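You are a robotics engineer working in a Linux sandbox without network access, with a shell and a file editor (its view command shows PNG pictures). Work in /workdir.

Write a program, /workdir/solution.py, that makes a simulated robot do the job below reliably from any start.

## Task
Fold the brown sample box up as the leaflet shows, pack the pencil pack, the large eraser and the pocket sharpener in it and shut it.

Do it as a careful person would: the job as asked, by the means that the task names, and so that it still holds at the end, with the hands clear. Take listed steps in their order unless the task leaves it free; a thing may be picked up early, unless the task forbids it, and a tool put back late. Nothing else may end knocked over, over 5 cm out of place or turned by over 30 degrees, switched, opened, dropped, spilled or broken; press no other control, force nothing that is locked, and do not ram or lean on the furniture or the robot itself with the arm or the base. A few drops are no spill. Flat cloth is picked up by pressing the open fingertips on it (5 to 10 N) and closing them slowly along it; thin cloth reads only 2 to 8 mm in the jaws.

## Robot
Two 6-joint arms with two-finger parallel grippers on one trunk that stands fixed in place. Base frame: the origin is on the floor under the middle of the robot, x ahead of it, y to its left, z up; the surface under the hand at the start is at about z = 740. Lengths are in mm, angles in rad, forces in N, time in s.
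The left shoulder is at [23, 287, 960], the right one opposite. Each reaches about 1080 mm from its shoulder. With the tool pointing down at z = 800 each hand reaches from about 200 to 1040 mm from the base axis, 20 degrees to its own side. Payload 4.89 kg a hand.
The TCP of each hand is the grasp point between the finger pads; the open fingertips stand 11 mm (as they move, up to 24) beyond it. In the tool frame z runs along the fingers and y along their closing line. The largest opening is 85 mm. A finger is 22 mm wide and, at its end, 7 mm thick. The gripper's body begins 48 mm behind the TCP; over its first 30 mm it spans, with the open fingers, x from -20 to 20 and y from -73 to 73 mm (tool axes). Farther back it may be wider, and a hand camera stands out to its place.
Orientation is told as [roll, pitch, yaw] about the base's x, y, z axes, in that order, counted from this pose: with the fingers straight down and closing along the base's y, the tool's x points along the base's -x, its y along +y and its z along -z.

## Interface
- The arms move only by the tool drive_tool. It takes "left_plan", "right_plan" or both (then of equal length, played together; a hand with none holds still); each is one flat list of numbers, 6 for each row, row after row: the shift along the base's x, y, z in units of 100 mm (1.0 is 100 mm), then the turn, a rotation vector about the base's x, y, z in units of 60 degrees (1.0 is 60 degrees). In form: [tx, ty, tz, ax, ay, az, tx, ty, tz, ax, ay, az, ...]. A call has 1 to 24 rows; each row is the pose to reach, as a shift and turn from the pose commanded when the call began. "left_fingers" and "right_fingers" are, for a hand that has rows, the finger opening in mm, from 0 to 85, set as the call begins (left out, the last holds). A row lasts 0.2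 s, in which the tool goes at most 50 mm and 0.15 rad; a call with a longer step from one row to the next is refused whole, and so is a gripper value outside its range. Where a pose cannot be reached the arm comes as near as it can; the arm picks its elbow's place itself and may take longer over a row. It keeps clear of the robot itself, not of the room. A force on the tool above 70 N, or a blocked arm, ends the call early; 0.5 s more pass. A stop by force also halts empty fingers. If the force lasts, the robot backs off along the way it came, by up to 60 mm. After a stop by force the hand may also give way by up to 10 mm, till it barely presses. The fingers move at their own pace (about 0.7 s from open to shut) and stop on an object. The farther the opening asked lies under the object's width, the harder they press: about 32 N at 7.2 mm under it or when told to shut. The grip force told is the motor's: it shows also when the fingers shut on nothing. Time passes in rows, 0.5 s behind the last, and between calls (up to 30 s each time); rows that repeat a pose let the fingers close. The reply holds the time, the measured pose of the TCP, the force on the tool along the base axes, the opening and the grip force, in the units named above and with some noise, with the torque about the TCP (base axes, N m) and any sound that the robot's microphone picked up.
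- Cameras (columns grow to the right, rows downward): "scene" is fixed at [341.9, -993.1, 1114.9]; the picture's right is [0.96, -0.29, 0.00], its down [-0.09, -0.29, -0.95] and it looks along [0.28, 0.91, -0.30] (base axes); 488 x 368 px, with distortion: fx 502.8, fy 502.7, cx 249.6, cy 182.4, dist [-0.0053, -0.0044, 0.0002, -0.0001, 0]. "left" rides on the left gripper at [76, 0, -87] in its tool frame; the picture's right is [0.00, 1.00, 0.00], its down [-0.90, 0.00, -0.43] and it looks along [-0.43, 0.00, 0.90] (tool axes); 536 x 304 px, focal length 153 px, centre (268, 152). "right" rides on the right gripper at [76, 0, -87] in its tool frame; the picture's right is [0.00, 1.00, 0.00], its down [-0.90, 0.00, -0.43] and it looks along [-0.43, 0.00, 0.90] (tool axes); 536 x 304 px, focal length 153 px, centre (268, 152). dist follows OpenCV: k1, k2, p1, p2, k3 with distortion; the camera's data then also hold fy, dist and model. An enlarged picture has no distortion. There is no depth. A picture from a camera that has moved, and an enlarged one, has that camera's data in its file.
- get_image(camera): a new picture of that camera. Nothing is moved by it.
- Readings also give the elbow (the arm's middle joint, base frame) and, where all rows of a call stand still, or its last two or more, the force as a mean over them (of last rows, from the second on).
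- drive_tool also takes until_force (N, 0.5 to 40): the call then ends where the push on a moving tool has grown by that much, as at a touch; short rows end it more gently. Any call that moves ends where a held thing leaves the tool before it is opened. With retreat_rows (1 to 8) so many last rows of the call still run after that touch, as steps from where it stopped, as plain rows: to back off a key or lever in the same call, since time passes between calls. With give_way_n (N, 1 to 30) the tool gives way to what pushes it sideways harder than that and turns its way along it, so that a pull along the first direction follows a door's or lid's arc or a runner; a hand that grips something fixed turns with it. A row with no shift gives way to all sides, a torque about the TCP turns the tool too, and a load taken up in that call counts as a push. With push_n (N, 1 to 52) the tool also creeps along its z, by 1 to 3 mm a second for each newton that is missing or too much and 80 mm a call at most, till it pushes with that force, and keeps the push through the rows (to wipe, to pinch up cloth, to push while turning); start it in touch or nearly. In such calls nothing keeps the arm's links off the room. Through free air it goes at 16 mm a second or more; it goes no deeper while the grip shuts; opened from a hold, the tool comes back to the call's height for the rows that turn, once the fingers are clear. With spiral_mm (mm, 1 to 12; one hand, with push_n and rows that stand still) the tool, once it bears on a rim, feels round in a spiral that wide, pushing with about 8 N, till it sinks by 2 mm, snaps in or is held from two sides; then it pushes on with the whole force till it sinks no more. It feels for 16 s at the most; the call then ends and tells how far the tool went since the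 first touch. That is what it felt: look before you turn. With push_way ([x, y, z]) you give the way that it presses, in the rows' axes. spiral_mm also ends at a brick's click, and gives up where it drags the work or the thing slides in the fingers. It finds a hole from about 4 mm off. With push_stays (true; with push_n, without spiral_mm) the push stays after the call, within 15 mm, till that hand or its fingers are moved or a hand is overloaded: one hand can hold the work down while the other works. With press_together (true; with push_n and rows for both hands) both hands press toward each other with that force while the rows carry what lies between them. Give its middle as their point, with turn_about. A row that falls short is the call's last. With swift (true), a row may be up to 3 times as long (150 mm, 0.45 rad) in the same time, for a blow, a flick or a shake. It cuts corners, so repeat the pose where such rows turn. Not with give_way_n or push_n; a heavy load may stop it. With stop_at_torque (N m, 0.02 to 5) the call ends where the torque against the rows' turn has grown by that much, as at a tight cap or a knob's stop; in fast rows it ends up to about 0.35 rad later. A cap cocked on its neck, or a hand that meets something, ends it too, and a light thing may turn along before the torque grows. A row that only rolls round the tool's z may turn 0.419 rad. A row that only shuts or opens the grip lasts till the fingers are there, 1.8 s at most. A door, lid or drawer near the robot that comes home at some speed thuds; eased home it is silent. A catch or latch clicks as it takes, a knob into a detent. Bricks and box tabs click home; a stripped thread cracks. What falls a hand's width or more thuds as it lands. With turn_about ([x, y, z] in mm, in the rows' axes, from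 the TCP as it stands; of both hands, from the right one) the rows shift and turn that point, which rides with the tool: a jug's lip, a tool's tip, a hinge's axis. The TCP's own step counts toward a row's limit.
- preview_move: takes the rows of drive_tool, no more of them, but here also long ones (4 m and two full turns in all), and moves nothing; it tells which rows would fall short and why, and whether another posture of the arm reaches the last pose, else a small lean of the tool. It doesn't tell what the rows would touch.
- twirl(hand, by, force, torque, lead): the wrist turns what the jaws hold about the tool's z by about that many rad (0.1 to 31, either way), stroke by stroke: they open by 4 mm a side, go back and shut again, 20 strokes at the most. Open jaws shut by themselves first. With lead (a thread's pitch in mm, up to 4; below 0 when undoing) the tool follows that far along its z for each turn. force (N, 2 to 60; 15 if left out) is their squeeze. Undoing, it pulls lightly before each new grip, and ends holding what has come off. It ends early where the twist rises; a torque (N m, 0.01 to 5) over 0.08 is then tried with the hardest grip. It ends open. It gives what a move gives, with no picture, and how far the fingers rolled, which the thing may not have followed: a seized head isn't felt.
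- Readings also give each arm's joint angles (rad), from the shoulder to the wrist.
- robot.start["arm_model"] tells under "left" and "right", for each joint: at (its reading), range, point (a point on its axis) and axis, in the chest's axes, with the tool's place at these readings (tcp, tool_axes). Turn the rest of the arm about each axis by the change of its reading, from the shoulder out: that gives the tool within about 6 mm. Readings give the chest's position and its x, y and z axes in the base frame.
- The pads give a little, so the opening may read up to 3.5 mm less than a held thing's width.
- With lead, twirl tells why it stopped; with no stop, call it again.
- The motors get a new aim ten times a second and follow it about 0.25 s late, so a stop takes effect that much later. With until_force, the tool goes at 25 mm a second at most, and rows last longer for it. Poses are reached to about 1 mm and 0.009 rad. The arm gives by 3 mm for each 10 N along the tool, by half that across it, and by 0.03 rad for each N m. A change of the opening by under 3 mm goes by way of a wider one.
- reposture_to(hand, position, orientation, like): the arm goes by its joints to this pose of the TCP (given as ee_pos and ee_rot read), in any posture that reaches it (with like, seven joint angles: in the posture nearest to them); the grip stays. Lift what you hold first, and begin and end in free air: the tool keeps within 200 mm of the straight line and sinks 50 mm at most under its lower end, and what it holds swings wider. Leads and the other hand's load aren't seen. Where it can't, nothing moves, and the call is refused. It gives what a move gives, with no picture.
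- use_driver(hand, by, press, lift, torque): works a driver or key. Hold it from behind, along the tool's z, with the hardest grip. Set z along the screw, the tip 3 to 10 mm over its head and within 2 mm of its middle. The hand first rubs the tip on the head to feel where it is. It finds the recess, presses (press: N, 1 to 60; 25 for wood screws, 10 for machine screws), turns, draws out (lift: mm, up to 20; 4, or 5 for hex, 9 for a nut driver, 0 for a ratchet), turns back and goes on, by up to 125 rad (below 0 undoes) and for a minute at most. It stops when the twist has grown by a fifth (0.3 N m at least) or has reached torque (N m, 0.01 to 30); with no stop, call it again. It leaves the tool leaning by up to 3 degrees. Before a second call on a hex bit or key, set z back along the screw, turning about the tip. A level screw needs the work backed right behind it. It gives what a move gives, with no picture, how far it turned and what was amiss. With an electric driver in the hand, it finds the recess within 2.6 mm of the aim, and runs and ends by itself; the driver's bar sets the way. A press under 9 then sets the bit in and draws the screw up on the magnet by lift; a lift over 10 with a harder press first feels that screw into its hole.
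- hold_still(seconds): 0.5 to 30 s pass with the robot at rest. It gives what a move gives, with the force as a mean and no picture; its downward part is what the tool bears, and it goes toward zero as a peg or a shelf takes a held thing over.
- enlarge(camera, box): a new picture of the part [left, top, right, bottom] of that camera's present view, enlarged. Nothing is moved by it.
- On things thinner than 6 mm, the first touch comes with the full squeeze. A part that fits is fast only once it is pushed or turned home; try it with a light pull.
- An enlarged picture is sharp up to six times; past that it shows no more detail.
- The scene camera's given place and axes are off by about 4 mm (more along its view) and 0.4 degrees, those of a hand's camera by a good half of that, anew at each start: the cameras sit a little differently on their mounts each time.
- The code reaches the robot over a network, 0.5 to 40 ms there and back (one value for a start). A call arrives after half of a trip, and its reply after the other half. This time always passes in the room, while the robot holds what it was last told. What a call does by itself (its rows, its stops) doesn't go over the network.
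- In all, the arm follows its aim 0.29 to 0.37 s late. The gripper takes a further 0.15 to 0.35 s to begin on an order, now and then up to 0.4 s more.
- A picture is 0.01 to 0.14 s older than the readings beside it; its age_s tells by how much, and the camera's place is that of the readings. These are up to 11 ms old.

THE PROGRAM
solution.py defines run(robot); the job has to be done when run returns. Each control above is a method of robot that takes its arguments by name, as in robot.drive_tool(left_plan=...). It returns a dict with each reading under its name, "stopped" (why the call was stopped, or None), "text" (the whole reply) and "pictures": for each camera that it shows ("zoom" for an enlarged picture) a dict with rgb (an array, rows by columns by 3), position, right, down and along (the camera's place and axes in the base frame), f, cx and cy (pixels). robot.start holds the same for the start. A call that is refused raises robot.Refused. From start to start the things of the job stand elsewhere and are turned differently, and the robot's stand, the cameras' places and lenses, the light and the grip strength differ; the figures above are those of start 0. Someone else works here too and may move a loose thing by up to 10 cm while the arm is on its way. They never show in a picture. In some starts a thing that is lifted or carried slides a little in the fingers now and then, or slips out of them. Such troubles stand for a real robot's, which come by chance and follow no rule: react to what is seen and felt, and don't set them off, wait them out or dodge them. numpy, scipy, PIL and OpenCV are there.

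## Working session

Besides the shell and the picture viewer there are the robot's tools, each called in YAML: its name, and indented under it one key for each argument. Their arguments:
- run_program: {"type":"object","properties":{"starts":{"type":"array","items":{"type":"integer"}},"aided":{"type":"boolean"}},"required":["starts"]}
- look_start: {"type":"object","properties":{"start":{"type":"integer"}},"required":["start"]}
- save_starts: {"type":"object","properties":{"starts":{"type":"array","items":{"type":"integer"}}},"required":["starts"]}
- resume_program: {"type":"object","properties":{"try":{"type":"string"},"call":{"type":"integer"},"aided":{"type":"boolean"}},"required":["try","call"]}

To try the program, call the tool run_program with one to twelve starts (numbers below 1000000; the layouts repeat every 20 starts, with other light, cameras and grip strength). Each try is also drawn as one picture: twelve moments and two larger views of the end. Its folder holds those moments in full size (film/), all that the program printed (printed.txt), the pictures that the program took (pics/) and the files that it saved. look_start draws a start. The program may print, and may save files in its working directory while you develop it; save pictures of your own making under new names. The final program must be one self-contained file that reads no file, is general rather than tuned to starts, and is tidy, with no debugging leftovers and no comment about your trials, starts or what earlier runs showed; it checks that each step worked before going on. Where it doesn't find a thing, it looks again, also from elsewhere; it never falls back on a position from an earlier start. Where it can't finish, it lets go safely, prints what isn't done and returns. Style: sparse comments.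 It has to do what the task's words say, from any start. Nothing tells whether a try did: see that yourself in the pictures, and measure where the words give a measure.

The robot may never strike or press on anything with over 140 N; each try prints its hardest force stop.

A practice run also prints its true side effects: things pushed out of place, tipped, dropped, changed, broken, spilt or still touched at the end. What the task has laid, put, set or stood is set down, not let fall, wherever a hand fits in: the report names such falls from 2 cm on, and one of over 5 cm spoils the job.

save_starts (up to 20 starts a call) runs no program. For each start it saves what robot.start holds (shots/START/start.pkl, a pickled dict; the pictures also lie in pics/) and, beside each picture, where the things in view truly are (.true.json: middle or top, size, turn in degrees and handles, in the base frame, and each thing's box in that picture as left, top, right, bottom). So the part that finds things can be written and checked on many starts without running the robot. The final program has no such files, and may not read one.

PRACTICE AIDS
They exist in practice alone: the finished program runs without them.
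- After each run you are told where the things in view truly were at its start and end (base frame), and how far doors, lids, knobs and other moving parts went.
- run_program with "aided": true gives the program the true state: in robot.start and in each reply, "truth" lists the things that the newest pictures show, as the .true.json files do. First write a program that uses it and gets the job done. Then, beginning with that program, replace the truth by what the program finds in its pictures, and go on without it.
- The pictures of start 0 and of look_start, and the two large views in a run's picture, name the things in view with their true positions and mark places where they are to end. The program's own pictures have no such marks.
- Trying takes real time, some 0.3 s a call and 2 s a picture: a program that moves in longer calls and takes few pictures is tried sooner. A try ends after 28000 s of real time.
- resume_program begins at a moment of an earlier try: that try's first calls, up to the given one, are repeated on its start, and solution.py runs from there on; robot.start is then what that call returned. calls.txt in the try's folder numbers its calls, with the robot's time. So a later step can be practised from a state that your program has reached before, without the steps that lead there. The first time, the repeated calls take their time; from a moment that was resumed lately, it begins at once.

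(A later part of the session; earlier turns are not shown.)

run_program:
  starts: [62,65,69,74]
  aided: true

```text
start 62: the program ran to its end; ended at 851 s after 495 calls; force stops 0; side effects: none; picture: runs/058_start62/film.png
truly, at the start (base frame, mm): brown sample box middle [649.0, -94.0, 741.0], turned 15.0 degrees; pencil pack middle [735.0, -381.0, 748.0], turned -60.0 degrees; brown sample box inside top [648.0, -93.0, 743.0], turned 15.0 degrees; large eraser middle [714.0, 289.0, 748.0], turned -96.0 degrees; pocket sharpener middle [888.0, 320.0, 749.0], turned -155.0 degrees; brown sample box lid flap middle [568.0, 197.0, 741.0], turned to 0.0 degrees (shut 90.0, open 0.0); brown sample box left front ear middle [545.0, -235.0, 741.0], turned to -0.0 degrees (shut 90.0, open 0.0); brown sample box inner wall middle [692.0, -248.0, 741.0], turned to -0.0 degrees (shut 90.0, open 0.0); brown sample box wall top middle [684.0, -223.0, 741.0], turned to -0.0 degrees (shut 90.0, open 0.0); brown sample box front wall middle [677.0, -196.0, 741.0], turned to -0.0 degrees (shut 90.0, open 0.0); brown sample box lid middle [594.0, 104.0, 741.0], turned to -0.0 degrees (shut 90.0, open 0.0); brown sample box right lid wing middle [716.0, 142.0, 741.0], turned to 0.0 degrees (shut 90.0, open 0.0); brown sample box left side middle [516.0, -131.0, 741.0], turned to 0.0 degrees (shut 90.0, open 0.0); brown sample box left lid wing middle [470.0, 73.0, 741.0], turned to 0.0 degrees (shut 90.0, open 0.0); brown sample box back wall middle [621.0, 8.0, 741.0], turned to -0.0 degrees (shut 90.0, open 0.0); brown sample box right front ear middle [811.0, -161.0, 741.0], turned to -0.0 degrees (shut 90.0, open 0.0)
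truly, at the end (base frame, mm): brown sample box middle [649.0, -100.0, 741.0], turned 14.0 degrees; pencil pack middle [639.0, -59.0, 751.0], turned 14.0 degrees; brown sample box inside top [648.0, -99.0, 743.0], turned 14.0 degrees; large eraser middle [601.0, -127.0, 751.0], turned -76.0 degrees; pocket sharpener middle [669.0, -120.0, 752.0], turned 104.0 degrees; brown sample box wall top middle [668.0, -176.0, 790.0], turned to 85.1 degrees (shut 90.0, open 0.0); brown sample box lid flap middle [667.0, -169.0, 770.0], turned to 87.5 degrees (shut 90.0, open 0.0); brown sample box front wall middle [669.0, -179.0, 766.0], turned to 89.5 degrees (shut 90.0, open 0.0); brown sample box inner wall middle [668.0, -173.0, 767.0], turned to 95.1 degrees (shut 90.0, open 0.0); brown sample box lid middle [647.0, -94.0, 789.0], turned to 91.4 degrees (shut 90.0, open 0.0); brown sample box left front ear middle [586.0, -197.0, 766.0], turned to 89.6 degrees (shut 90.0, open 0.0); brown sample box right front ear middle [751.0, -155.0, 766.0], turned to 89.6 degrees (shut 90.0, open 0.0); brown sample box back wall middle [628.0, -21.0, 766.0], turned to 88.6 degrees (shut 90.0, open 0.0); brown sample box left lid wing middle [542.0, -125.0, 771.0], turned to 90.7 degrees (shut 90.0, open 0.0); brown sample box right lid wing middle [754.0, -70.0, 771.0], turned to 90.3 degrees (shut 90.0, open 0.0); brown sample box left side middle [538.0, -129.0, 766.0], turned to 89.1 degrees (shut 90.0, open 0.0)
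truly, parts that move: brown sample box lid flap turns from 90 (shut) to 0 (open) degrees: 0 at the start, 0 to 103.2 on the way, 87.5 at the end; brown sample box left front ear turns from 90 (shut) to 0 (open) degrees: -0 at the start, -19.2 to 157.1 on the way, 89.6 at the end; brown sample box inner wall turns from 90 (shut) to 0 (open) degrees: -0 at the start, -0.3 to 124.2 on the way, 95.1 at the end; brown sample box wall top turns from 90 (shut) to 0 (open) degrees: -0 at the start, -0 to 85.5 on the way, 85.1 at the end; brown sample box front wall turns from 90 (shut) to 0 (open) degrees: -0 at the start, -0.3 to 90.7 on the way, 89.5 at the end; brown sample box lid turns from 90 (shut) to 0 (open) degrees: -0 at the start, -2.2 to 91.4 on the way, 91.4 at the end; brown sample box right lid wing turns from 90 (shut) to 0 (open) degrees: 0 at the start, 0 to 154.6 on the way, 90.3 at the end; brown sample box left side turns from 90 (shut) to 0 (open) degrees: 0 at the start, 0 to 143 on the way, 89.1 at the end

start 65: the program ran to its end; ended at 927 s after 526 calls; force stops 1, the hardest at 70 N; side effects: none; picture: runs/058_start65/film.png
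truly, at the start (base frame, mm): brown sample box middle [582.0, -106.0, 741.0], turned -2.0 degrees; pencil pack middle [663.0, -465.0, 748.0], turned 130.0 degrees; brown sample box inside top [582.0, -104.0, 743.0], turned -2.0 degrees; large eraser middle [676.0, 293.0, 748.0], turned -175.0 degrees; pocket sharpener middle [885.0, 299.0, 749.0], turned 27.0 degrees; brown sample box inner wall middle [576.0, -265.0, 741.0], turned to -0.0 degrees (shut 90.0, open 0.0); brown sample box wall top middle [577.0, -239.0, 741.0], turned to -0.0 degrees (shut 90.0, open 0.0); brown sample box front wall middle [578.0, -211.0, 741.0], turned to -0.0 degrees (shut 90.0, open 0.0); brown sample box right front ear middle [716.0, -217.0, 741.0], turned to -0.0 degrees (shut 90.0, open 0.0); brown sample box lid flap middle [592.0, 197.0, 741.0], turned to 0.0 degrees (shut 90.0, open 0.0); brown sample box lid middle [588.0, 101.0, 741.0], turned to 0.0 degrees (shut 90.0, open 0.0); brown sample box left lid wing middle [461.0, 108.0, 741.0], turned to 0.0 degrees (shut 90.0, open 0.0); brown sample box left front ear middle [440.0, -208.0, 741.0], turned to -0.0 degrees (shut 90.0, open 0.0); brown sample box back wall middle [585.0, 0.0, 741.0], turned to -0.0 degrees (shut 90.0, open 0.0); brown sample box right side middle [720.0, -110.0, 741.0], turned to 0.0 degrees (shut 90.0, open 0.0); brown sample box left back ear middle [447.0, 4.0, 741.0], turned to 0.0 degrees (shut 90.0, open 0.0)
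truly, at the end (base frame, mm): brown sample box middle [599.0, -100.0, 741.0], turned -11.0 degrees; pencil pack middle [606.0, -58.0, 751.0], turned 169.0 degrees; brown sample box inside top [599.0, -98.0, 743.0], turned -11.0 degrees; large eraser middle [543.0, -109.0, 751.0], turned 79.0 degrees; pocket sharpener middle [611.0, -113.0, 752.0], turned -100.0 degrees; brown sample box wall top middle [584.0, -177.0, 790.0], turned to 85.8 degrees (shut 90.0, open 0.0); brown sample box lid flap middle [585.0, -170.0, 770.0], turned to 87.1 degrees (shut 90.0, open 0.0); brown sample box front wall middle [583.0, -180.0, 766.0], turned to 89.5 degrees (shut 90.0, open 0.0); brown sample box inner wall middle [584.0, -174.0, 766.0], turned to 94.5 degrees (shut 90.0, open 0.0); brown sample box lid middle [600.0, -94.0, 789.0], turned to 91.5 degrees (shut 90.0, open 0.0); brown sample box left front ear middle [500.0, -160.0, 766.0], turned to 89.6 degrees (shut 90.0, open 0.0); brown sample box right front ear middle [667.0, -193.0, 766.0], turned to 89.6 degrees (shut 90.0, open 0.0); brown sample box back wall middle [615.0, -19.0, 766.0], turned to 88.5 degrees (shut 90.0, open 0.0); brown sample box left lid wing middle [492.0, -76.0, 771.0], turned to 90.9 degrees (shut 90.0, open 0.0); brown sample box right lid wing middle [707.0, -118.0, 771.0], turned to 89.4 degrees (shut 90.0, open 0.0); brown sample box left side middle [487.0, -78.0, 766.0], turned to 89.2 degrees (shut 90.0, open 0.0)
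truly, parts that move: brown sample box inner wall turns from 90 (shut) to 0 (open) degrees: -0 at the start, -0 to 125 on the way, 94.5 at the end; brown sample box wall top turns from 90 (shut) to 0 (open) degrees: -0 at the start, -0 to 87.3 on the way, 85.8 at the end; brown sample box front wall turns from 90 (shut) to 0 (open) degrees: -0 at the start, -0.3 to 90.7 on the way, 89.5 at the end; brown sample box right front ear turns from 90 (shut) to 0 (open) degrees: -0 at the start, -24.2 to 158.2 on the way, 89.6 at the end; brown sample box lid flap turns from 90 (shut) to 0 (open) degrees: 0 at the start, 0 to 103 on the way, 87.1 at the end; brown sample box lid turns from 90 (shut) to 0 (open) degrees: 0 at the start, -3.1 to 91.5 on the way, 91.5 at the end; brown sample box left lid wing turns from 90 (shut) to 0 (open) degrees: 0 at the start, 0 to 155 on the way, 90.9 at the end; brown sample box left front ear turns from 90 (shut) to 0 (open) degrees: -0 at the start, -21.2 to 157.2 on the way, 89.6 at the end

start 69: the program ran to its end; ended at 1117 s after 641 calls; force stops 1, the hardest at 70 N; side effects: none; picture: runs/058_start69/film.png
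truly, at the start (base frame, mm): brown sample box middle [595.0, -208.0, 741.0], turned 22.0 degrees; pencil pack middle [619.0, -516.0, 748.0], turned 125.0 degrees; brown sample box inside top [594.0, -207.0, 743.0], turned 22.0 degrees; large eraser middle [505.0, 227.0, 748.0], turned 0.0 degrees; pocket sharpener middle [672.0, 182.0, 749.0], turned -167.0 degrees; brown sample box left front ear middle [506.0, -359.0, 741.0], turned to -0.0 degrees (shut 90.0, open 0.0); brown sample box inner wall middle [653.0, -357.0, 741.0], turned to -0.0 degrees (shut 90.0, open 0.0); brown sample box wall top middle [643.0, -332.0, 741.0], turned to -0.0 degrees (shut 90.0, open 0.0); brown sample box front wall middle [633.0, -307.0, 741.0], turned to -0.0 degrees (shut 90.0, open 0.0); brown sample box left side middle [466.0, -259.0, 741.0], turned to 0.0 degrees (shut 90.0, open 0.0); brown sample box lid flap middle [484.0, 73.0, 741.0], turned to 0.0 degrees (shut 90.0, open 0.0); brown sample box right lid wing middle [637.0, 33.0, 741.0], turned to 0.0 degrees (shut 90.0, open 0.0); brown sample box lid middle [519.0, -17.0, 741.0], turned to 0.0 degrees (shut 90.0, open 0.0); brown sample box right front ear middle [762.0, -258.0, 741.0], turned to -0.0 degrees (shut 90.0, open 0.0); brown sample box left back ear middle [428.0, -161.0, 741.0], turned to 0.0 degrees (shut 90.0, open 0.0); brown sample box right side middle [723.0, -158.0, 741.0], turned to 0.0 degrees (shut 90.0, open 0.0)
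truly, at the end (base frame, mm): brown sample box middle [602.0, -517.0, 741.0], turned 68.0 degrees; pencil pack middle [620.0, -525.0, 751.0], turned -112.0 degrees; brown sample box inside top [600.0, -516.0, 743.0], turned 68.0 degrees; large eraser middle [540.0, -373.0, 765.0], turned -47.0 degrees; pocket sharpener middle [665.0, 201.0, 749.0], turned 167.0 degrees; brown sample box right lid wing middle [453.0, -337.0, 776.0], turned to 90.7 degrees (shut 90.0, open 0.0); brown sample box lid middle [412.0, -438.0, 757.0], turned to -1.6 degrees (shut 90.0, open 0.0); brown sample box right back ear middle [569.0, -409.0, 765.0], turned to 102.7 degrees (shut 90.0, open 0.0); brown sample box lid flap middle [325.0, -402.0, 772.0], turned to 13.3 degrees (shut 90.0, open 0.0); brown sample box back wall middle [505.0, -476.0, 745.0], turned to 8.1 degrees (shut 90.0, open 0.0); brown sample box wall top middle [675.0, -547.0, 790.0], turned to 78.4 degrees (shut 90.0, open 0.0); brown sample box left lid wing middle [370.0, -538.0, 776.0], turned to 91.5 degrees (shut 90.0, open 0.0); brown sample box right side middle [645.0, -412.0, 766.0], turned to 91.6 degrees (shut 90.0, open 0.0); brown sample box left back ear middle [496.0, -567.0, 766.0], turned to 89.7 degrees (shut 90.0, open 0.0); brown sample box inner wall middle [671.0, -545.0, 767.0], turned to 100.6 degrees (shut 90.0, open 0.0); brown sample box front wall middle [678.0, -548.0, 766.0], turned to 89.5 degrees (shut 90.0, open 0.0)
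truly, parts that move: brown sample box left front ear turns from 90 (shut) to 0 (open) degrees: -0 at the start, -27.5 to 158.1 on the way, 89.6 at the end; brown sample box inner wall turns from 90 (shut) to 0 (open) degrees: -0 at the start, -0.1 to 126.5 on the way, 100.6 at the end; brown sample box wall top turns from 90 (shut) to 0 (open) degrees: -0 at the start, -0 to 82.1 on the way, 78.4 at the end; brown sample box front wall turns from 90 (shut) to 0 (open) degrees: -0 at the start, -0.3 to 90.7 on the way, 89.5 at the end; brown sample box left side turns from 90 (shut) to 0 (open) degrees: 0 at the start, 0 to 146 on the way, 89.5 at the end; brown sample box lid flap turns from 90 (shut) to 0 (open) degrees: 0 at the start, -3.8 to 100.3 on the way, 13.3 at the end; brown sample box right lid wing turns from 90 (shut) to 0 (open) degrees: 0 at the start, 0 to 154.3 on the way, 90.7 at the end; brown sample box lid turns from 90 (shut) to 0 (open) degrees: 0 at the start, -3.9 to 2.5 on the way, -1.6 at the end
Stopped: the left hand cannot reach its place. Not done: packing the eraser; packing the sharpener; shutting the lid

start 74: the program ran to its end; ended at 914 s after 507 calls; force stops 0; side effects: none; picture: runs/058_start74/film.png
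truly, at the start (base frame, mm): brown sample box middle [605.0, -82.0, 741.0], turned -4.0 degrees; pencil pack middle [790.0, -379.0, 748.0], turned 56.0 degrees; brown sample box inside top [605.0, -80.0, 743.0], turned -4.0 degrees; large eraser middle [654.0, 330.0, 748.0], turned 150.0 degrees; pocket sharpener middle [718.0, 409.0, 749.0], turned -174.0 degrees; brown sample box inner wall middle [592.0, -241.0, 741.0], turned to -0.0 degrees (shut 90.0, open 0.0); brown sample box wall top middle [594.0, -214.0, 741.0], turned to -0.0 degrees (shut 90.0, open 0.0); brown sample box front wall middle [597.0, -187.0, 741.0], turned to -0.0 degrees (shut 90.0, open 0.0); brown sample box left lid wing middle [493.0, 137.0, 741.0], turned to 0.0 degrees (shut 90.0, open 0.0); brown sample box lid flap middle [628.0, 220.0, 741.0], turned to 0.0 degrees (shut 90.0, open 0.0); brown sample box left front ear middle [459.0, -178.0, 741.0], turned to -0.0 degrees (shut 90.0, open 0.0); brown sample box lid middle [621.0, 124.0, 741.0], turned to 0.0 degrees (shut 90.0, open 0.0); brown sample box right front ear middle [734.0, -199.0, 741.0], turned to -0.0 degrees (shut 90.0, open 0.0); brown sample box left back ear middle [475.0, 34.0, 741.0], turned to 0.0 degrees (shut 90.0, open 0.0); brown sample box back wall middle [613.0, 24.0, 741.0], turned to -0.0 degrees (shut 90.0, open 0.0); brown sample box left side middle [467.0, -71.0, 741.0], turned to 0.0 degrees (shut 90.0, open 0.0)
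truly, at the end (base frame, mm): brown sample box middle [607.0, -87.0, 741.0], turned -5.0 degrees; pencil pack middle [611.0, -51.0, 751.0], turned -5.0 degrees; brown sample box inside top [607.0, -85.0, 743.0], turned -5.0 degrees; large eraser middle [552.0, -103.0, 751.0], turned 85.0 degrees; pocket sharpener middle [618.0, -115.0, 752.0], turned 86.0 degrees; brown sample box wall top middle [600.0, -165.0, 790.0], turned to 84.5 degrees (shut 90.0, open 0.0); brown sample box lid flap middle [601.0, -157.0, 770.0], turned to 87.6 degrees (shut 90.0, open 0.0); brown sample box front wall middle [600.0, -168.0, 766.0], turned to 89.5 degrees (shut 90.0, open 0.0); brown sample box inner wall middle [601.0, -161.0, 767.0], turned to 95.5 degrees (shut 90.0, open 0.0); brown sample box lid middle [607.0, -81.0, 790.0], turned to 91.4 degrees (shut 90.0, open 0.0); brown sample box left front ear middle [516.0, -158.0, 766.0], turned to 89.6 degrees (shut 90.0, open 0.0); brown sample box right front ear middle [685.0, -171.0, 766.0], turned to 89.6 degrees (shut 90.0, open 0.0); brown sample box back wall middle [613.0, -5.0, 766.0], turned to 88.6 degrees (shut 90.0, open 0.0); brown sample box left lid wing middle [498.0, -75.0, 771.0], turned to 90.0 degrees (shut 90.0, open 0.0); brown sample box right lid wing middle [716.0, -92.0, 771.0], turned to 90.2 degrees (shut 90.0, open 0.0); brown sample box left side middle [493.0, -78.0, 766.0], turned to 89.1 degrees (shut 90.0, open 0.0)
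truly, parts that move: brown sample box inner wall turns from 90 (shut) to 0 (open) degrees: -0 at the start, -0 to 126.9 on the way, 95.5 at the end; brown sample box wall top turns from 90 (shut) to 0 (open) degrees: -0 at the start, -0 to 85 on the way, 84.5 at the end; brown sample box front wall turns from 90 (shut) to 0 (open) degrees: -0 at the start, -0.3 to 90.7 on the way, 89.5 at the end; brown sample box left lid wing turns from 90 (shut) to 0 (open) degrees: 0 at the start, 0 to 153.4 on the way, 90 at the end; brown sample box lid flap turns from 90 (shut) to 0 (open) degrees: 0 at the start, 0 to 100.9 on the way, 87.6 at the end; brown sample box left front ear turns from 90 (shut) to 0 (open) degrees: -0 at the start, -23.8 to 158 on the way, 89.6 at the end; brown sample box lid turns from 90 (shut) to 0 (open) degrees: 0 at the start, -2.2 to 91.4 on the way, 91.4 at the end; brown sample box right front ear turns from 90 (shut) to 0 (open) degrees: -0 at the start, -24 to 156.2 on the way, 89.6 at the end
```

```bash
cd /workdir; dev/S 058; f=runs/058_start69/log.txt; n=$(grep -n "step 8" $f | head -1 | cut -d: -f1); tail -n +$n $f | sed -E 's/<[a-z_]+:[0-9]+//' | grep -vE "park|to_lookout|lift:|arrive:.*F\(-?[01],-?[01],-?[01]\)[^B]*B[-+][01]\.[0-9],[-+][01]" | cut -c1-140 | head -60
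```

```text
## 058_start62 542 lines; FAIL Stuck('the left hand cannot reach its place')
END B-0.1,+0.9,-0.6 bw=89 fw=90 iw=95 lfe=90 llw=91 ls=89 lid=91 lf=88 rfe=90 rlw=90 wt=85
  calls/maxF 1:3/1 2:38/36 3:34/34 4:71/33 5:33/32 6:53/39 7:29/2 8:43/2 9:55/4 10:56/27
## 058_start65 573 lines; FAIL Stuck('the left hand met something on its way')
END B-0.4,+0.8,-0.0 bw=88 fw=90 iw=94 lfe=90 llw=91 ls=89 lid=92 lf=87 rfe=90 rlw=89 wt=86
  calls/maxF 1:3/1 2:38/34 3:31/30 4:77/35 5:33/31 6:55/34 7:59/4 8:42/2 9:49/2 10:51/28
## 058_start69 692 lines; FAIL Stuck('the left hand cannot reach its place')
FAIL Stuck('the left hand cannot reach its place')
FAIL Stuck('the left hand cannot reach its place')
END B-1.4,-0.8,+0.2 bw=8 fw=90 iw=101 lbe=90 llw=92 lid=-2 lf=13 rbe=103 rlw=91 rs=92 wt=78
  calls/maxF 1:3/1 2:36/34 3:32/32 4:71/32 5:35/30 6:52/36 7:105/6 8:183/23
## 058_start74 548 lines; 
END B+0.1,-0.8,-0.4 bw=89 fw=90 iw=96 lfe=90 llw=90 ls=89 lid=91 lf=88 rfe=90 rlw=90 wt=84
  calls/maxF 1:3/1 2:38/33 3:32/32 4:69/35 5:33/28 6:53/34 7:44/6 8:61/2 9:50/1 10:36/27
=== step 8 pack ('eraser',) call 398
   block eraser left ('38.4,310.5', 0, (68, 31, 17), 0) err 0.5,0.8,8.0 -0
#403 t703 pick:1120  L(37.9,308.7,70.6)F(-0,-0,-1)w81.8 B-1.1,-1.4,-0.1 bw=14 
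   block eraser left ('38.7,310.9', 0, (68, 31, 17), 0) err 0.4,0.3,8.0 -0
#405 t707 grasp:1086 STOP L(38.2,310.5,11.8)F(-0,-1,3)w82.5 B-5.7,-18.9,-1.1 bw=6 lid=-4 lf=14 
#406 t708 grasp:1092  L(38.0,309.4,14.4)F(0,-0,0)w82.5 B-5.7,-18.9,-1.1/1 lf=19 
#407 t711 grasp:1093  L(38.1,309.8,19.1)F(-2,1,13) B-1.6,-19.4,+0.9 lf=-4 
#408 t712 grasp:1094 STOP L(39.1,308.7,25.9)F(-0,-1,0) B-1.6,-19.4,+0.9 lf=13 stopped in row 4 (left hand): the held thing left 
#409 t714 pick:1129  L(38.1,311.7,135.4)F(-1,0,-0) B-1.6,-19.4,+0.9 bw=8 
   block eraser left ('38.2,310.3', 2, (68, 31, 17), 0) err 0.6,0.1,8.0 -1
#413 t721 pick:1120  L(36.9,309.7,69.8)F(-0,-0,-0)w82.4 B-1.6,-19.4,+0.9 
   block eraser left ('38.6,310.6', 2, (68, 31, 17), 0) err 0.4,-0.3,8.0 -1
#415 t724 grasp:1086 STOP L(36.5,310.1,8.7)F(1,1,1)w82.9 B-2.0,-20.3,-0.1 bw=7 lf=0 
#416 t725 grasp:1092  L(39.1,310.4,11.1)F(-1,1,1)w82.4 B-2.9,-20.0,-0.1 lf=8 
#417 t728 grasp:1093  L(39.0,309.6,19.0)F(-3,1,21) B-1.1,-20.7,+0.9 lf=-4 
#418 t730 grasp:1094 STOP L(38.4,310.7,23.8)F(-1,-0,-1) B-1.1,-20.7,+0.9 lf=10 stopped in row 4 (left hand): the held thing left 
#419 t732 pick:1129  L(39.2,310.4,135.6)F(1,-1,0) B-1.1,-20.7,+0.9 lf=12 
#420 t734 arrive:547  L(38.2,310.4,136.5)F(-1,-0,0) B-1.1,-20.7,+0.9 
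   block eraser left ('38.1,310.3', 2, (68, 31, 17), 0) err 0.8,0.1,8.0 -1
#422 t735 drag:1077  L(37.5,310.5,100.7)F(-0,1,0) B-1.1,-20.7,+0.9 
#423 t740 drag:1078 STOP L(37.9,310.0,21.1)F(-1,-0,3) B-1.4,-21.6,+0.9 lf=1 
#424 t742 drag:1080  L(47.6,335.7,18.6)F(-0,-1,9) B-1.4,-21.6,+0.9 lf=12 
#426 t746 arrive:547  L(38.5,310.7,132.5)F(-0,-0,-1) B-1.4,-21.6,+0.9 
   block eraser left ('40.5,314.4', 2, (68, 31, 17), 0) err -0.1,0.5,8.0 -2
#428 t746 arrive:547  L(40.5,313.9,123.1)F(-1,-1,-1) B-1.4,-21.6,+0.9 
#429 t750 pick:1120  L(40.6,315.6,67.3)F(-0,0,-0) B-1.4,-21.6,+0.9 
   block eraser left ('40.5,314.9', 1, (68, 31, 17), 0) err 0.2,-0.0,8.0 -1
#431 t753 grasp:1086 STOP L(42.4,314.1,7.0)F(1,0,5)w82.9 B-0.5,-22.0,+0.9 lf=-3 
#432 t754 grasp:1092  L(39.5,314.8,10.4)F(0,0,0)w82.4 B-0.5,-22.0,+0.9 lf=8 
#433 t757 grasp:1093  L(39.7,313.8,18.9)F(-4,1,23) B+4.3,-20.6,+5.9 lf=-4 
#434 t758 grasp:1094 STOP L(38.1,313.4,23.8)F(-0,-0,-0) B+4.3,-20.6,+5.9 lf=10 stopped in row 4 (left hand): the held thing left 
#435 t760 pick:1129  L(42.2,315.0,135.9)F(-0,0,-1) B+4.3,-20.6,+5.9 lf=12 
#436 t762 arrive:547  L(39.3,314.4,135.2)F(-0,1,0) B+4.3,-20.6,+5.9 
   block eraser left ('21.3,318.2', 6, (68, 31, 17), 0) err -0.8,-0.2,8.0 -2
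#438 t764 arrive:547  L(21.3,320.2,124.8)F(1,0,-0)w82.2 B+4.3,-20.6,+5.9 
#439 t767 pick:1120  L(19.0,318.4,69.3)F(-0,-0,-0)w82.2 B+4.3,-20.6,+5.9 
   block eraser left ('20.9,317.9', 6, (68, 31, 17), 0) err -0.5,0.3,8.0 -2
#441 t771 grasp:1086 STOP L(23.2,317.3,7.3)F(-1,1,3)w82.7 B+4.0,-21.6,+5.9 lf=-1 
#442 t771 grasp:1092  L(20.2,318.0,10.6)F(-0,-0,0)w82.3 B+4.0,-21.6,+5.9 bw=6 lf=9 
#443 t774 grasp:1093  L(21.6,317.0,19.0)F(-1,1,23) B+9.7,-20.6,+9.9 bw=7 lf=-4 
#444 t776 grasp:1094 STOP L(19.7,319.7,22.5)F(1,-0,-0) B+9.7,-20.6,+9.9 bw=6 lf=10 stopped in row 4 (left hand): the held thing left 
#445 t778 pick:1129  L(19.9,317.6,135.8)F(-1,-0,1) B+9.7,-20.6,+9.9 bw=7 lf=12 
#446 t779 arrive:547  L(21.7,317.2,134.3)F(0,-1,0) B+9.7,-20.6,+9.9 
   block eraser left ('-0.8,320.7', 10, (68, 31, 17), 0) err -1.3,-0.3,8.0 -2
#448 t781 drag:1077  L(1.9,319.3,99.3)F(-0,0,1) B+9.7,-20.6,+9.9 
#449 t786 drag:1078 STOP L(-1.7,320.6,16.8)F(-0,-0,1) B+9.7,-20.6,+9.9 
#450 t788 drag:1080  L(3.5,347.6,16.9)F(-0,-3,6) B+9.7,-20.6,+9.9 
#452 t792 arrive:547  L(0.4,320.6,133.1)F(1,0,0) B+9.7,-20.6,+9.9 
   block eraser left ('1.9,335.6', 8, (68, 31, 17), 0) err 0.7,0.5,8.0 -0
#454 t794 arrive:547  L(1.5,336.0,124.1)F(-0,0,-0)w82.3 B+9.7,-20.6,+9.9 
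#455 t796 pick:1120  L(1.8,335.7,69.1)F(-1,-0,0)w82.3 B+9.7,-20.6,+9.9 
   block eraser left ('2.1,335.2', 7, (68, 31, 17), 0) err 0.4,0.8,8.0 0
#457 t800 grasp:1086  L(1.7,335.7,-5.3)F(1,1,0)w82.3 B+9.7,-20.6,+9.9 
#458 t802 grasp:1093 STOP L(2.4,335.5,-0.1)F(0,-0,0) B+9.7,-20.6,+9.9 stopped in row 1 (left hand): the force on the too
#459 t803 grasp:1094  L(1.9,336.6,8.8)F(0,-0,0) B+9.7,-20.6,+9.9 
#460 t806 pick:1129  L(1.8,335.4,135.1)F(0,-0,-0) B+9.7,-20.6,+9.9 
#461 t807 arrive:547  L(3.4,337.2,135.9)F(-1,-0,0) B+9.7,-20.6,+9.9 
   block eraser left ('83.9,351.0', 8, (68, 31, 17), 0) err 0.6,-0.4,8.0 -0
#463 t811 arrive:547  L(63.7,355.2,125.3)F(0,1,1)w45.5 B+9.7,-20.6,+9.9 
#464 t814 pick:1120  L(64.8,355.1,70.6)F(1,1,0)w45.5 B+9.7,-20.6,+9.9 
```

```bash
cd /workdir; grep -n -B7 -A3 "STOP.*stopped" runs/058_start65/log.txt | sed -E 's/<[a-z_]+:[0-9]+//' | cut -c1-190 | tail -36
```

```text
322-#292 t522 arrive:547  R(7.0,-59.1,135.7)F(-1,0,0) B-0.7,+0.1,-0.5 
323-   block pencil pack right ('27.8,-60.8', 169, (195, 47, 17), 3) err 4.2,-0.8,50.0 -1
324-#294 t524 arrive:547  R(8.9,-57.4,125.3)F(1,-0,1)w61.2 B-0.7,+0.1,-0.5 
325-#295 t527 pick:1120  R(7.9,-56.1,73.1)F(-1,1,1)w61.2 B-0.7,+0.1,-0.5 
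326-   block pencil pack right ('25.4,-64.9', 166, (195, 47, 17), 3) err 2.7,-5.2,50.0 2
327-#297 t530 grasp:1086  R(8.8,-57.1,3.0)F(0,2,1)w61.2 B-0.7,+0.1,-0.5 
328-#298 t533 grasp:1093  R(9.8,-56.5,4.5)F(-2,2,3)w33.1 B+9.9,+13.2,-5.5/4 bw=14 
329:#299 t534 grasp:1094 STOP R(8.5,-57.6,9.5)F(-0,1,-1)w26.5 B+13.9,+13.2,-9.5/3 bw=16 iw=96 wt=85 stopped in row 4 (right hand): the held thing left
330-#300 t536 set_down:1135 STOP R(9.6,-57.2,5.6)F(-0,0,1)w26.5 B+15.9,+14.6,-9.5/2 
331-#301 t538 set_down:1138  R(8.9,-56.9,5.5)F(1,-0,1)w35.9 B+15.0,+12.5,-9.5 wt=83 
332-#302 t539 set_down:1139  R(8.6,-57.6,44.3)F(0,0,-0)w36.5 B+15.0,+12.5,-9.5 
```

```bash
cd /workdir; for s in 62 65; do echo "## $s"; grep -B9 -A1 "^FAIL" runs/058_start$s/log.txt | sed -E 's/<[a-z_]+:[0-9]+//' | cut -c1-200; done; f=runs/058_start69/log.txt; echo; awk '/step 7/,/step 8/' $f | grep -E "DROP|block|grasp|set_down|drag|fit " | sed -E 's/<[a-z_]+:[0-9]+//' | cut -c1-130 | head -48
```

```text
## 62
#437 t756 press:565  R(0.2,-74.1,55.2)F(-2,1,12) B+0.2,-0.8,+0.7 
#438 t757 press:565  R(0.2,-74.1,55.2)F(-1,-2,15) B+0.2,-0.8,+0.7 
#439 t758 press:565  R(0.3,-74.4,54.8)F(-3,2,19) B+0.2,-0.8,+0.7 
#440 t759 to_lookout:670  L(-0.6,240.2,271.3)F(1,-0,1) r(0.3,-74.4,54.8)F(-3,2,19) B+0.2,-0.8,+0.7 
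   fit #441 share 0.98 moved 0.3,-0.6,0.1 back:6 wing1:90 wing-1:91 flap:59
   look left B-0.1,-0.2,+0.7 bw=8 fw=90 iw=98 lbe=89 lfe=90 ls=89 lf=57 rbe=90 rfe=90 rs=89 wt=81
#442 t763 arrive:547  L(1.7,309.5,3.4)F(-1,5,15) r(0.1,-74.2,54.6)F(-1,2,17) B-0.1,-0.2,+0.7 
#443 t764 arrive:547  L(1.6,309.5,3.4)F(-1,5,17) r(0.2,-74.2,54.5)F(-1,0,17) B-0.1,-0.2,+0.7 
#444 t765 arrive:547  L(1.7,309.5,3.4)F(-1,5,15) r(0.1,-74.2,54.5)F(-2,1,16) B-0.1,-0.2,+0.7 
FAIL Stuck('the left hand cannot reach its place')
#445 t768 lift:583  L(1.4,306.0,108.2)F(-0,0,-1) r(0.2,-74.3,54.5)F(-3,0,18) B-0.1,-0.2,+0.7 
## 65
#471 t831 arrive:547  R(-1.1,-72.6,112.0)F(0,0,-0) B-0.6,-0.4,+0.1 
#472 t834 pin:736 STOP R(1.0,-73.8,55.9)F(0,-1,2) B-0.6,-0.4,+0.1 
#473 t836 press:565  R(1.0,-73.9,55.2)F(-1,-0,16) B-0.6,-0.4,+0.1 
#474 t836 to_lookout:670  L(-0.1,240.3,269.7)F(1,-0,0) r(1.0,-73.9,55.2)F(-2,-0,15) B-0.6,-0.4,+0.1 
   fit #475 share 0.98 moved 0.0,0.0,0.0 back:5 wing1:89 wing-1:92 flap:59
   look left B-0.7,-0.5,+0.1 bw=8 fw=89 iw=96 lbe=90 lfe=90 ls=89 lf=57 rbe=90 rfe=90 rs=89 wt=83
#477 t842 press:565  R(1.0,-74.2,54.9)F(1,-1,13) B-0.7,-0.5,+0.1 
#478 t843 press:565  R(1.0,-74.2,54.9)F(-0,-1,18) B-0.7,-0.5,+0.1 
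#478 t843 arrive:547  L(-1.6,309.2,3.6)F(-1,0,-0) r(1.0,-74.2,54.9)F(-0,-1,18) B-0.7,-0.5,+0.1 
FAIL Stuck('the left hand met something on its way')
#479 t845 lift:583  L(-1.3,309.1,108.6)F(0,1,-0) r(1.1,-74.1,54.7)F(0,-0,18) B-0.7,-0.5,+0.1 

   block pencil pack right ('-89.7,-290.5', 126, (195, 47, 17), 0) err -1.5,1.0,8.0 -0
   block pencil pack right ('-89.2,-290.4', 126, (195, 47, 17), 0) err -1.5,1.5,8.0 -0
#269 t479 grasp:1086  R(-89.1,-290.2,0.1)F(0,1,0)w60.7 B-1.0,-0.7,-0.2 
#270 t482 grasp:1093  R(-89.1,-290.3,0.4)F(0,0,6)w46.2 B-1.0,-0.7,-0.2 
#271 t483 grasp:1094  R(-89.4,-289.5,14.0)F(0,1,-0)w46.2 B-1.0,-0.7,-0.2 
   DROPPED
   fit #281 share 0.83 moved -0.0,0.6,0.1 back:12 wing1:91 wing-1:93 flap:56
   block pencil pack right ('0.6,-58.6', 175, (195, 47, 17), 0) err 23.1,14.3,60.0 0
   block pencil pack right ('-40.6,-63.3', 175, (195, 47, 17), 3) err -11.8,-8.1,60.0 0
   block pencil pack right ('-31.8,-62.6', 175, (195, 47, 17), 3) err -4.3,-3.6,60.0 0
   block pencil pack right ('-31.4,-62.5', -5, (195, 47, 17), 3) err 3.8,3.4,60.0 0
   block pencil pack right ('-36.7,-63.6', -6, (195, 47, 17), 3) err 8.1,6.8,60.0 0
#294 t519 grasp:1086 STOP R(-31.5,-63.1,4.0)F(-2,-1,1)w61.4 B-1.7,-3.2,-0.2 
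#295 t521 grasp:1093  R(-31.6,-63.0,5.1)F(-1,1,3)w56.5 B+4.3,+9.5,-2.2 bw=14 
#296 t522 grasp:1094  R(-32.3,-62.6,16.6)F(0,-0,-1)w56.5 B+17.7,-0.3,-14.2/4 
#297 t524 set_down:1135 STOP R(-32.3,-62.0,5.5)F(1,1,0)w56.5 B+20.3,+1.1,-15.2 bw=16 
#298 t526 set_down:1138  R(-32.3,-62.0,5.5)F(1,1,1)w66.3 B+20.3,+1.1,-15.2 
#299 t527 set_down:1139  R(-32.5,-63.9,45.1)F(-0,-0,-1)w66.3 B+20.3,+1.1,-15.2 
   block pencil pack right ('-34.8,-64.1', 175, (195, 47, 17), 3) err -5.3,-5.2,60.0 0
   block pencil pack right ('-37.9,-64.7', 176, (195, 47, 17), 3) err -7.9,-7.0,60.0 -0
#306 t539 grasp:1086 STOP R(-33.6,-65.3,4.2)F(-0,1,1)w61.2 B+19.2,-1.7,-16.2 
#307 t542 grasp:1093  R(-33.5,-65.5,4.7)F(-1,-0,3)w57.7 B+19.2,-1.7,-16.2 
#308 t543 grasp:1094  R(-33.8,-64.3,16.4)F(1,0,-1)w57.7 B+19.7,-3.2,-17.2/4 
#309 t544 set_down:1135 STOP R(-33.9,-64.3,5.0)F(2,-1,0)w57.2 B+22.0,-2.8,-19.2 bw=17 
#310 t546 set_down:1138  R(-34.0,-64.2,5.0)F(0,-0,-1)w68.2 B+22.0,-2.8,-19.2 
#311 t548 set_down:1139  R(-35.3,-63.4,46.1)F(-0,-0,-1)w68.2 B+22.0,-2.8,-19.2 
   block pencil pack right ('-39.3,-72.3', 176, (195, 47, 17), 0) err -5.3,-8.4,60.0 -0
#315 t554 drag:1077  R(-39.6,-70.9,99.3)F(-1,-1,0) B+22.0,-2.8,-19.2 
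#316 t556 drag:1078 STOP R(-39.8,-73.8,68.1)F(-1,-1,1) B+22.0,-2.8,-19.2 
#317 t559 drag:1080  R(-27.4,-47.1,68.3)F(-1,-1,2) B+22.8,-0.9,-19.2 
#318 t560 lift:583  R(-27.6,-49.0,126.3)F(0,-0,0) B+22.8,-0.9,-19.2 
   block pencil pack right ('-23.4,-41.5', 172, (195, 47, 17), 3) err -5.9,3.7,60.0 0
   block pencil pack right ('-24.6,-57.4', 172, (195, 47, 17), 3) err 0.8,-10.7,60.0 1
   block pencil pack right ('-31.3,-43.7', 173, (195, 47, 17), 3) err -11.8,-1.9,60.0 0
   block pencil pack right ('-20.1,-55.5', 173, (195, 47, 17), 3) err 3.7,-7.0,60.0 0
   block pencil pack right ('-28.1,-46.4', 173, (195, 47, 17), 3) err -7.6,-2.7,60.0 0
   block pencil pack right ('-29.5,-49.8', 173, (195, 47, 17), 3) err -7.3,-6.4,60.0 0
#336 t586 grasp:1086  R(-26.8,-46.8,3.9)F(1,1,2)w61.0 B+22.4,-1.9,-19.2 
#337 t588 grasp:1093  R(-26.5,-47.0,3.8)F(-2,-1,5)w57.6 B+31.6,+5.3,-22.2 
#338 t590 grasp:1094 STOP R(-26.9,-45.7,17.5)F(0,1,-1)w48.5 B+33.1,+9.0,-24.2 stopped in row 4 (right hand): the held thing left
#341 t597 set_down:1135 STOP R(0.6,42.3,17.4)F(1,-0,2)w47.3 B+30.8,+124.7,-0.2 iw=100 wt=79 
#342 t599 set_down:1138  R(-0.0,41.6,17.5)F(0,-1,-0)w58.9 B+30.8,+124.7,-0.2 
#343 t600 set_down:1139  R(-1.4,41.7,58.3)F(-1,-0,0)w58.9 B+30.8,+124.7,-0.2 
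   block pencil pack right ('6.0,31.2', 22, (195, 17, 47), 3) err -0.4,-1.9,23.0 -0
   fit #348 share 0.00 moved 0.0,0.0,0.0 back:12 wing1:91 wing-1:93 flap:56
   fit #349 share 0.22 moved 18.0,-5.1,-2.1 back:17 wing1:95 wing-1:93 flap:57
   fit #349 share 0.87 moved -3.4,3.9,-0.1 back:13 wing1:77 wing-1:93 flap:61
   block pencil pack right ('-24.3,-120.7', 21, (195, 17, 47), 0) err 0.4,-2.2,23.0 0
```

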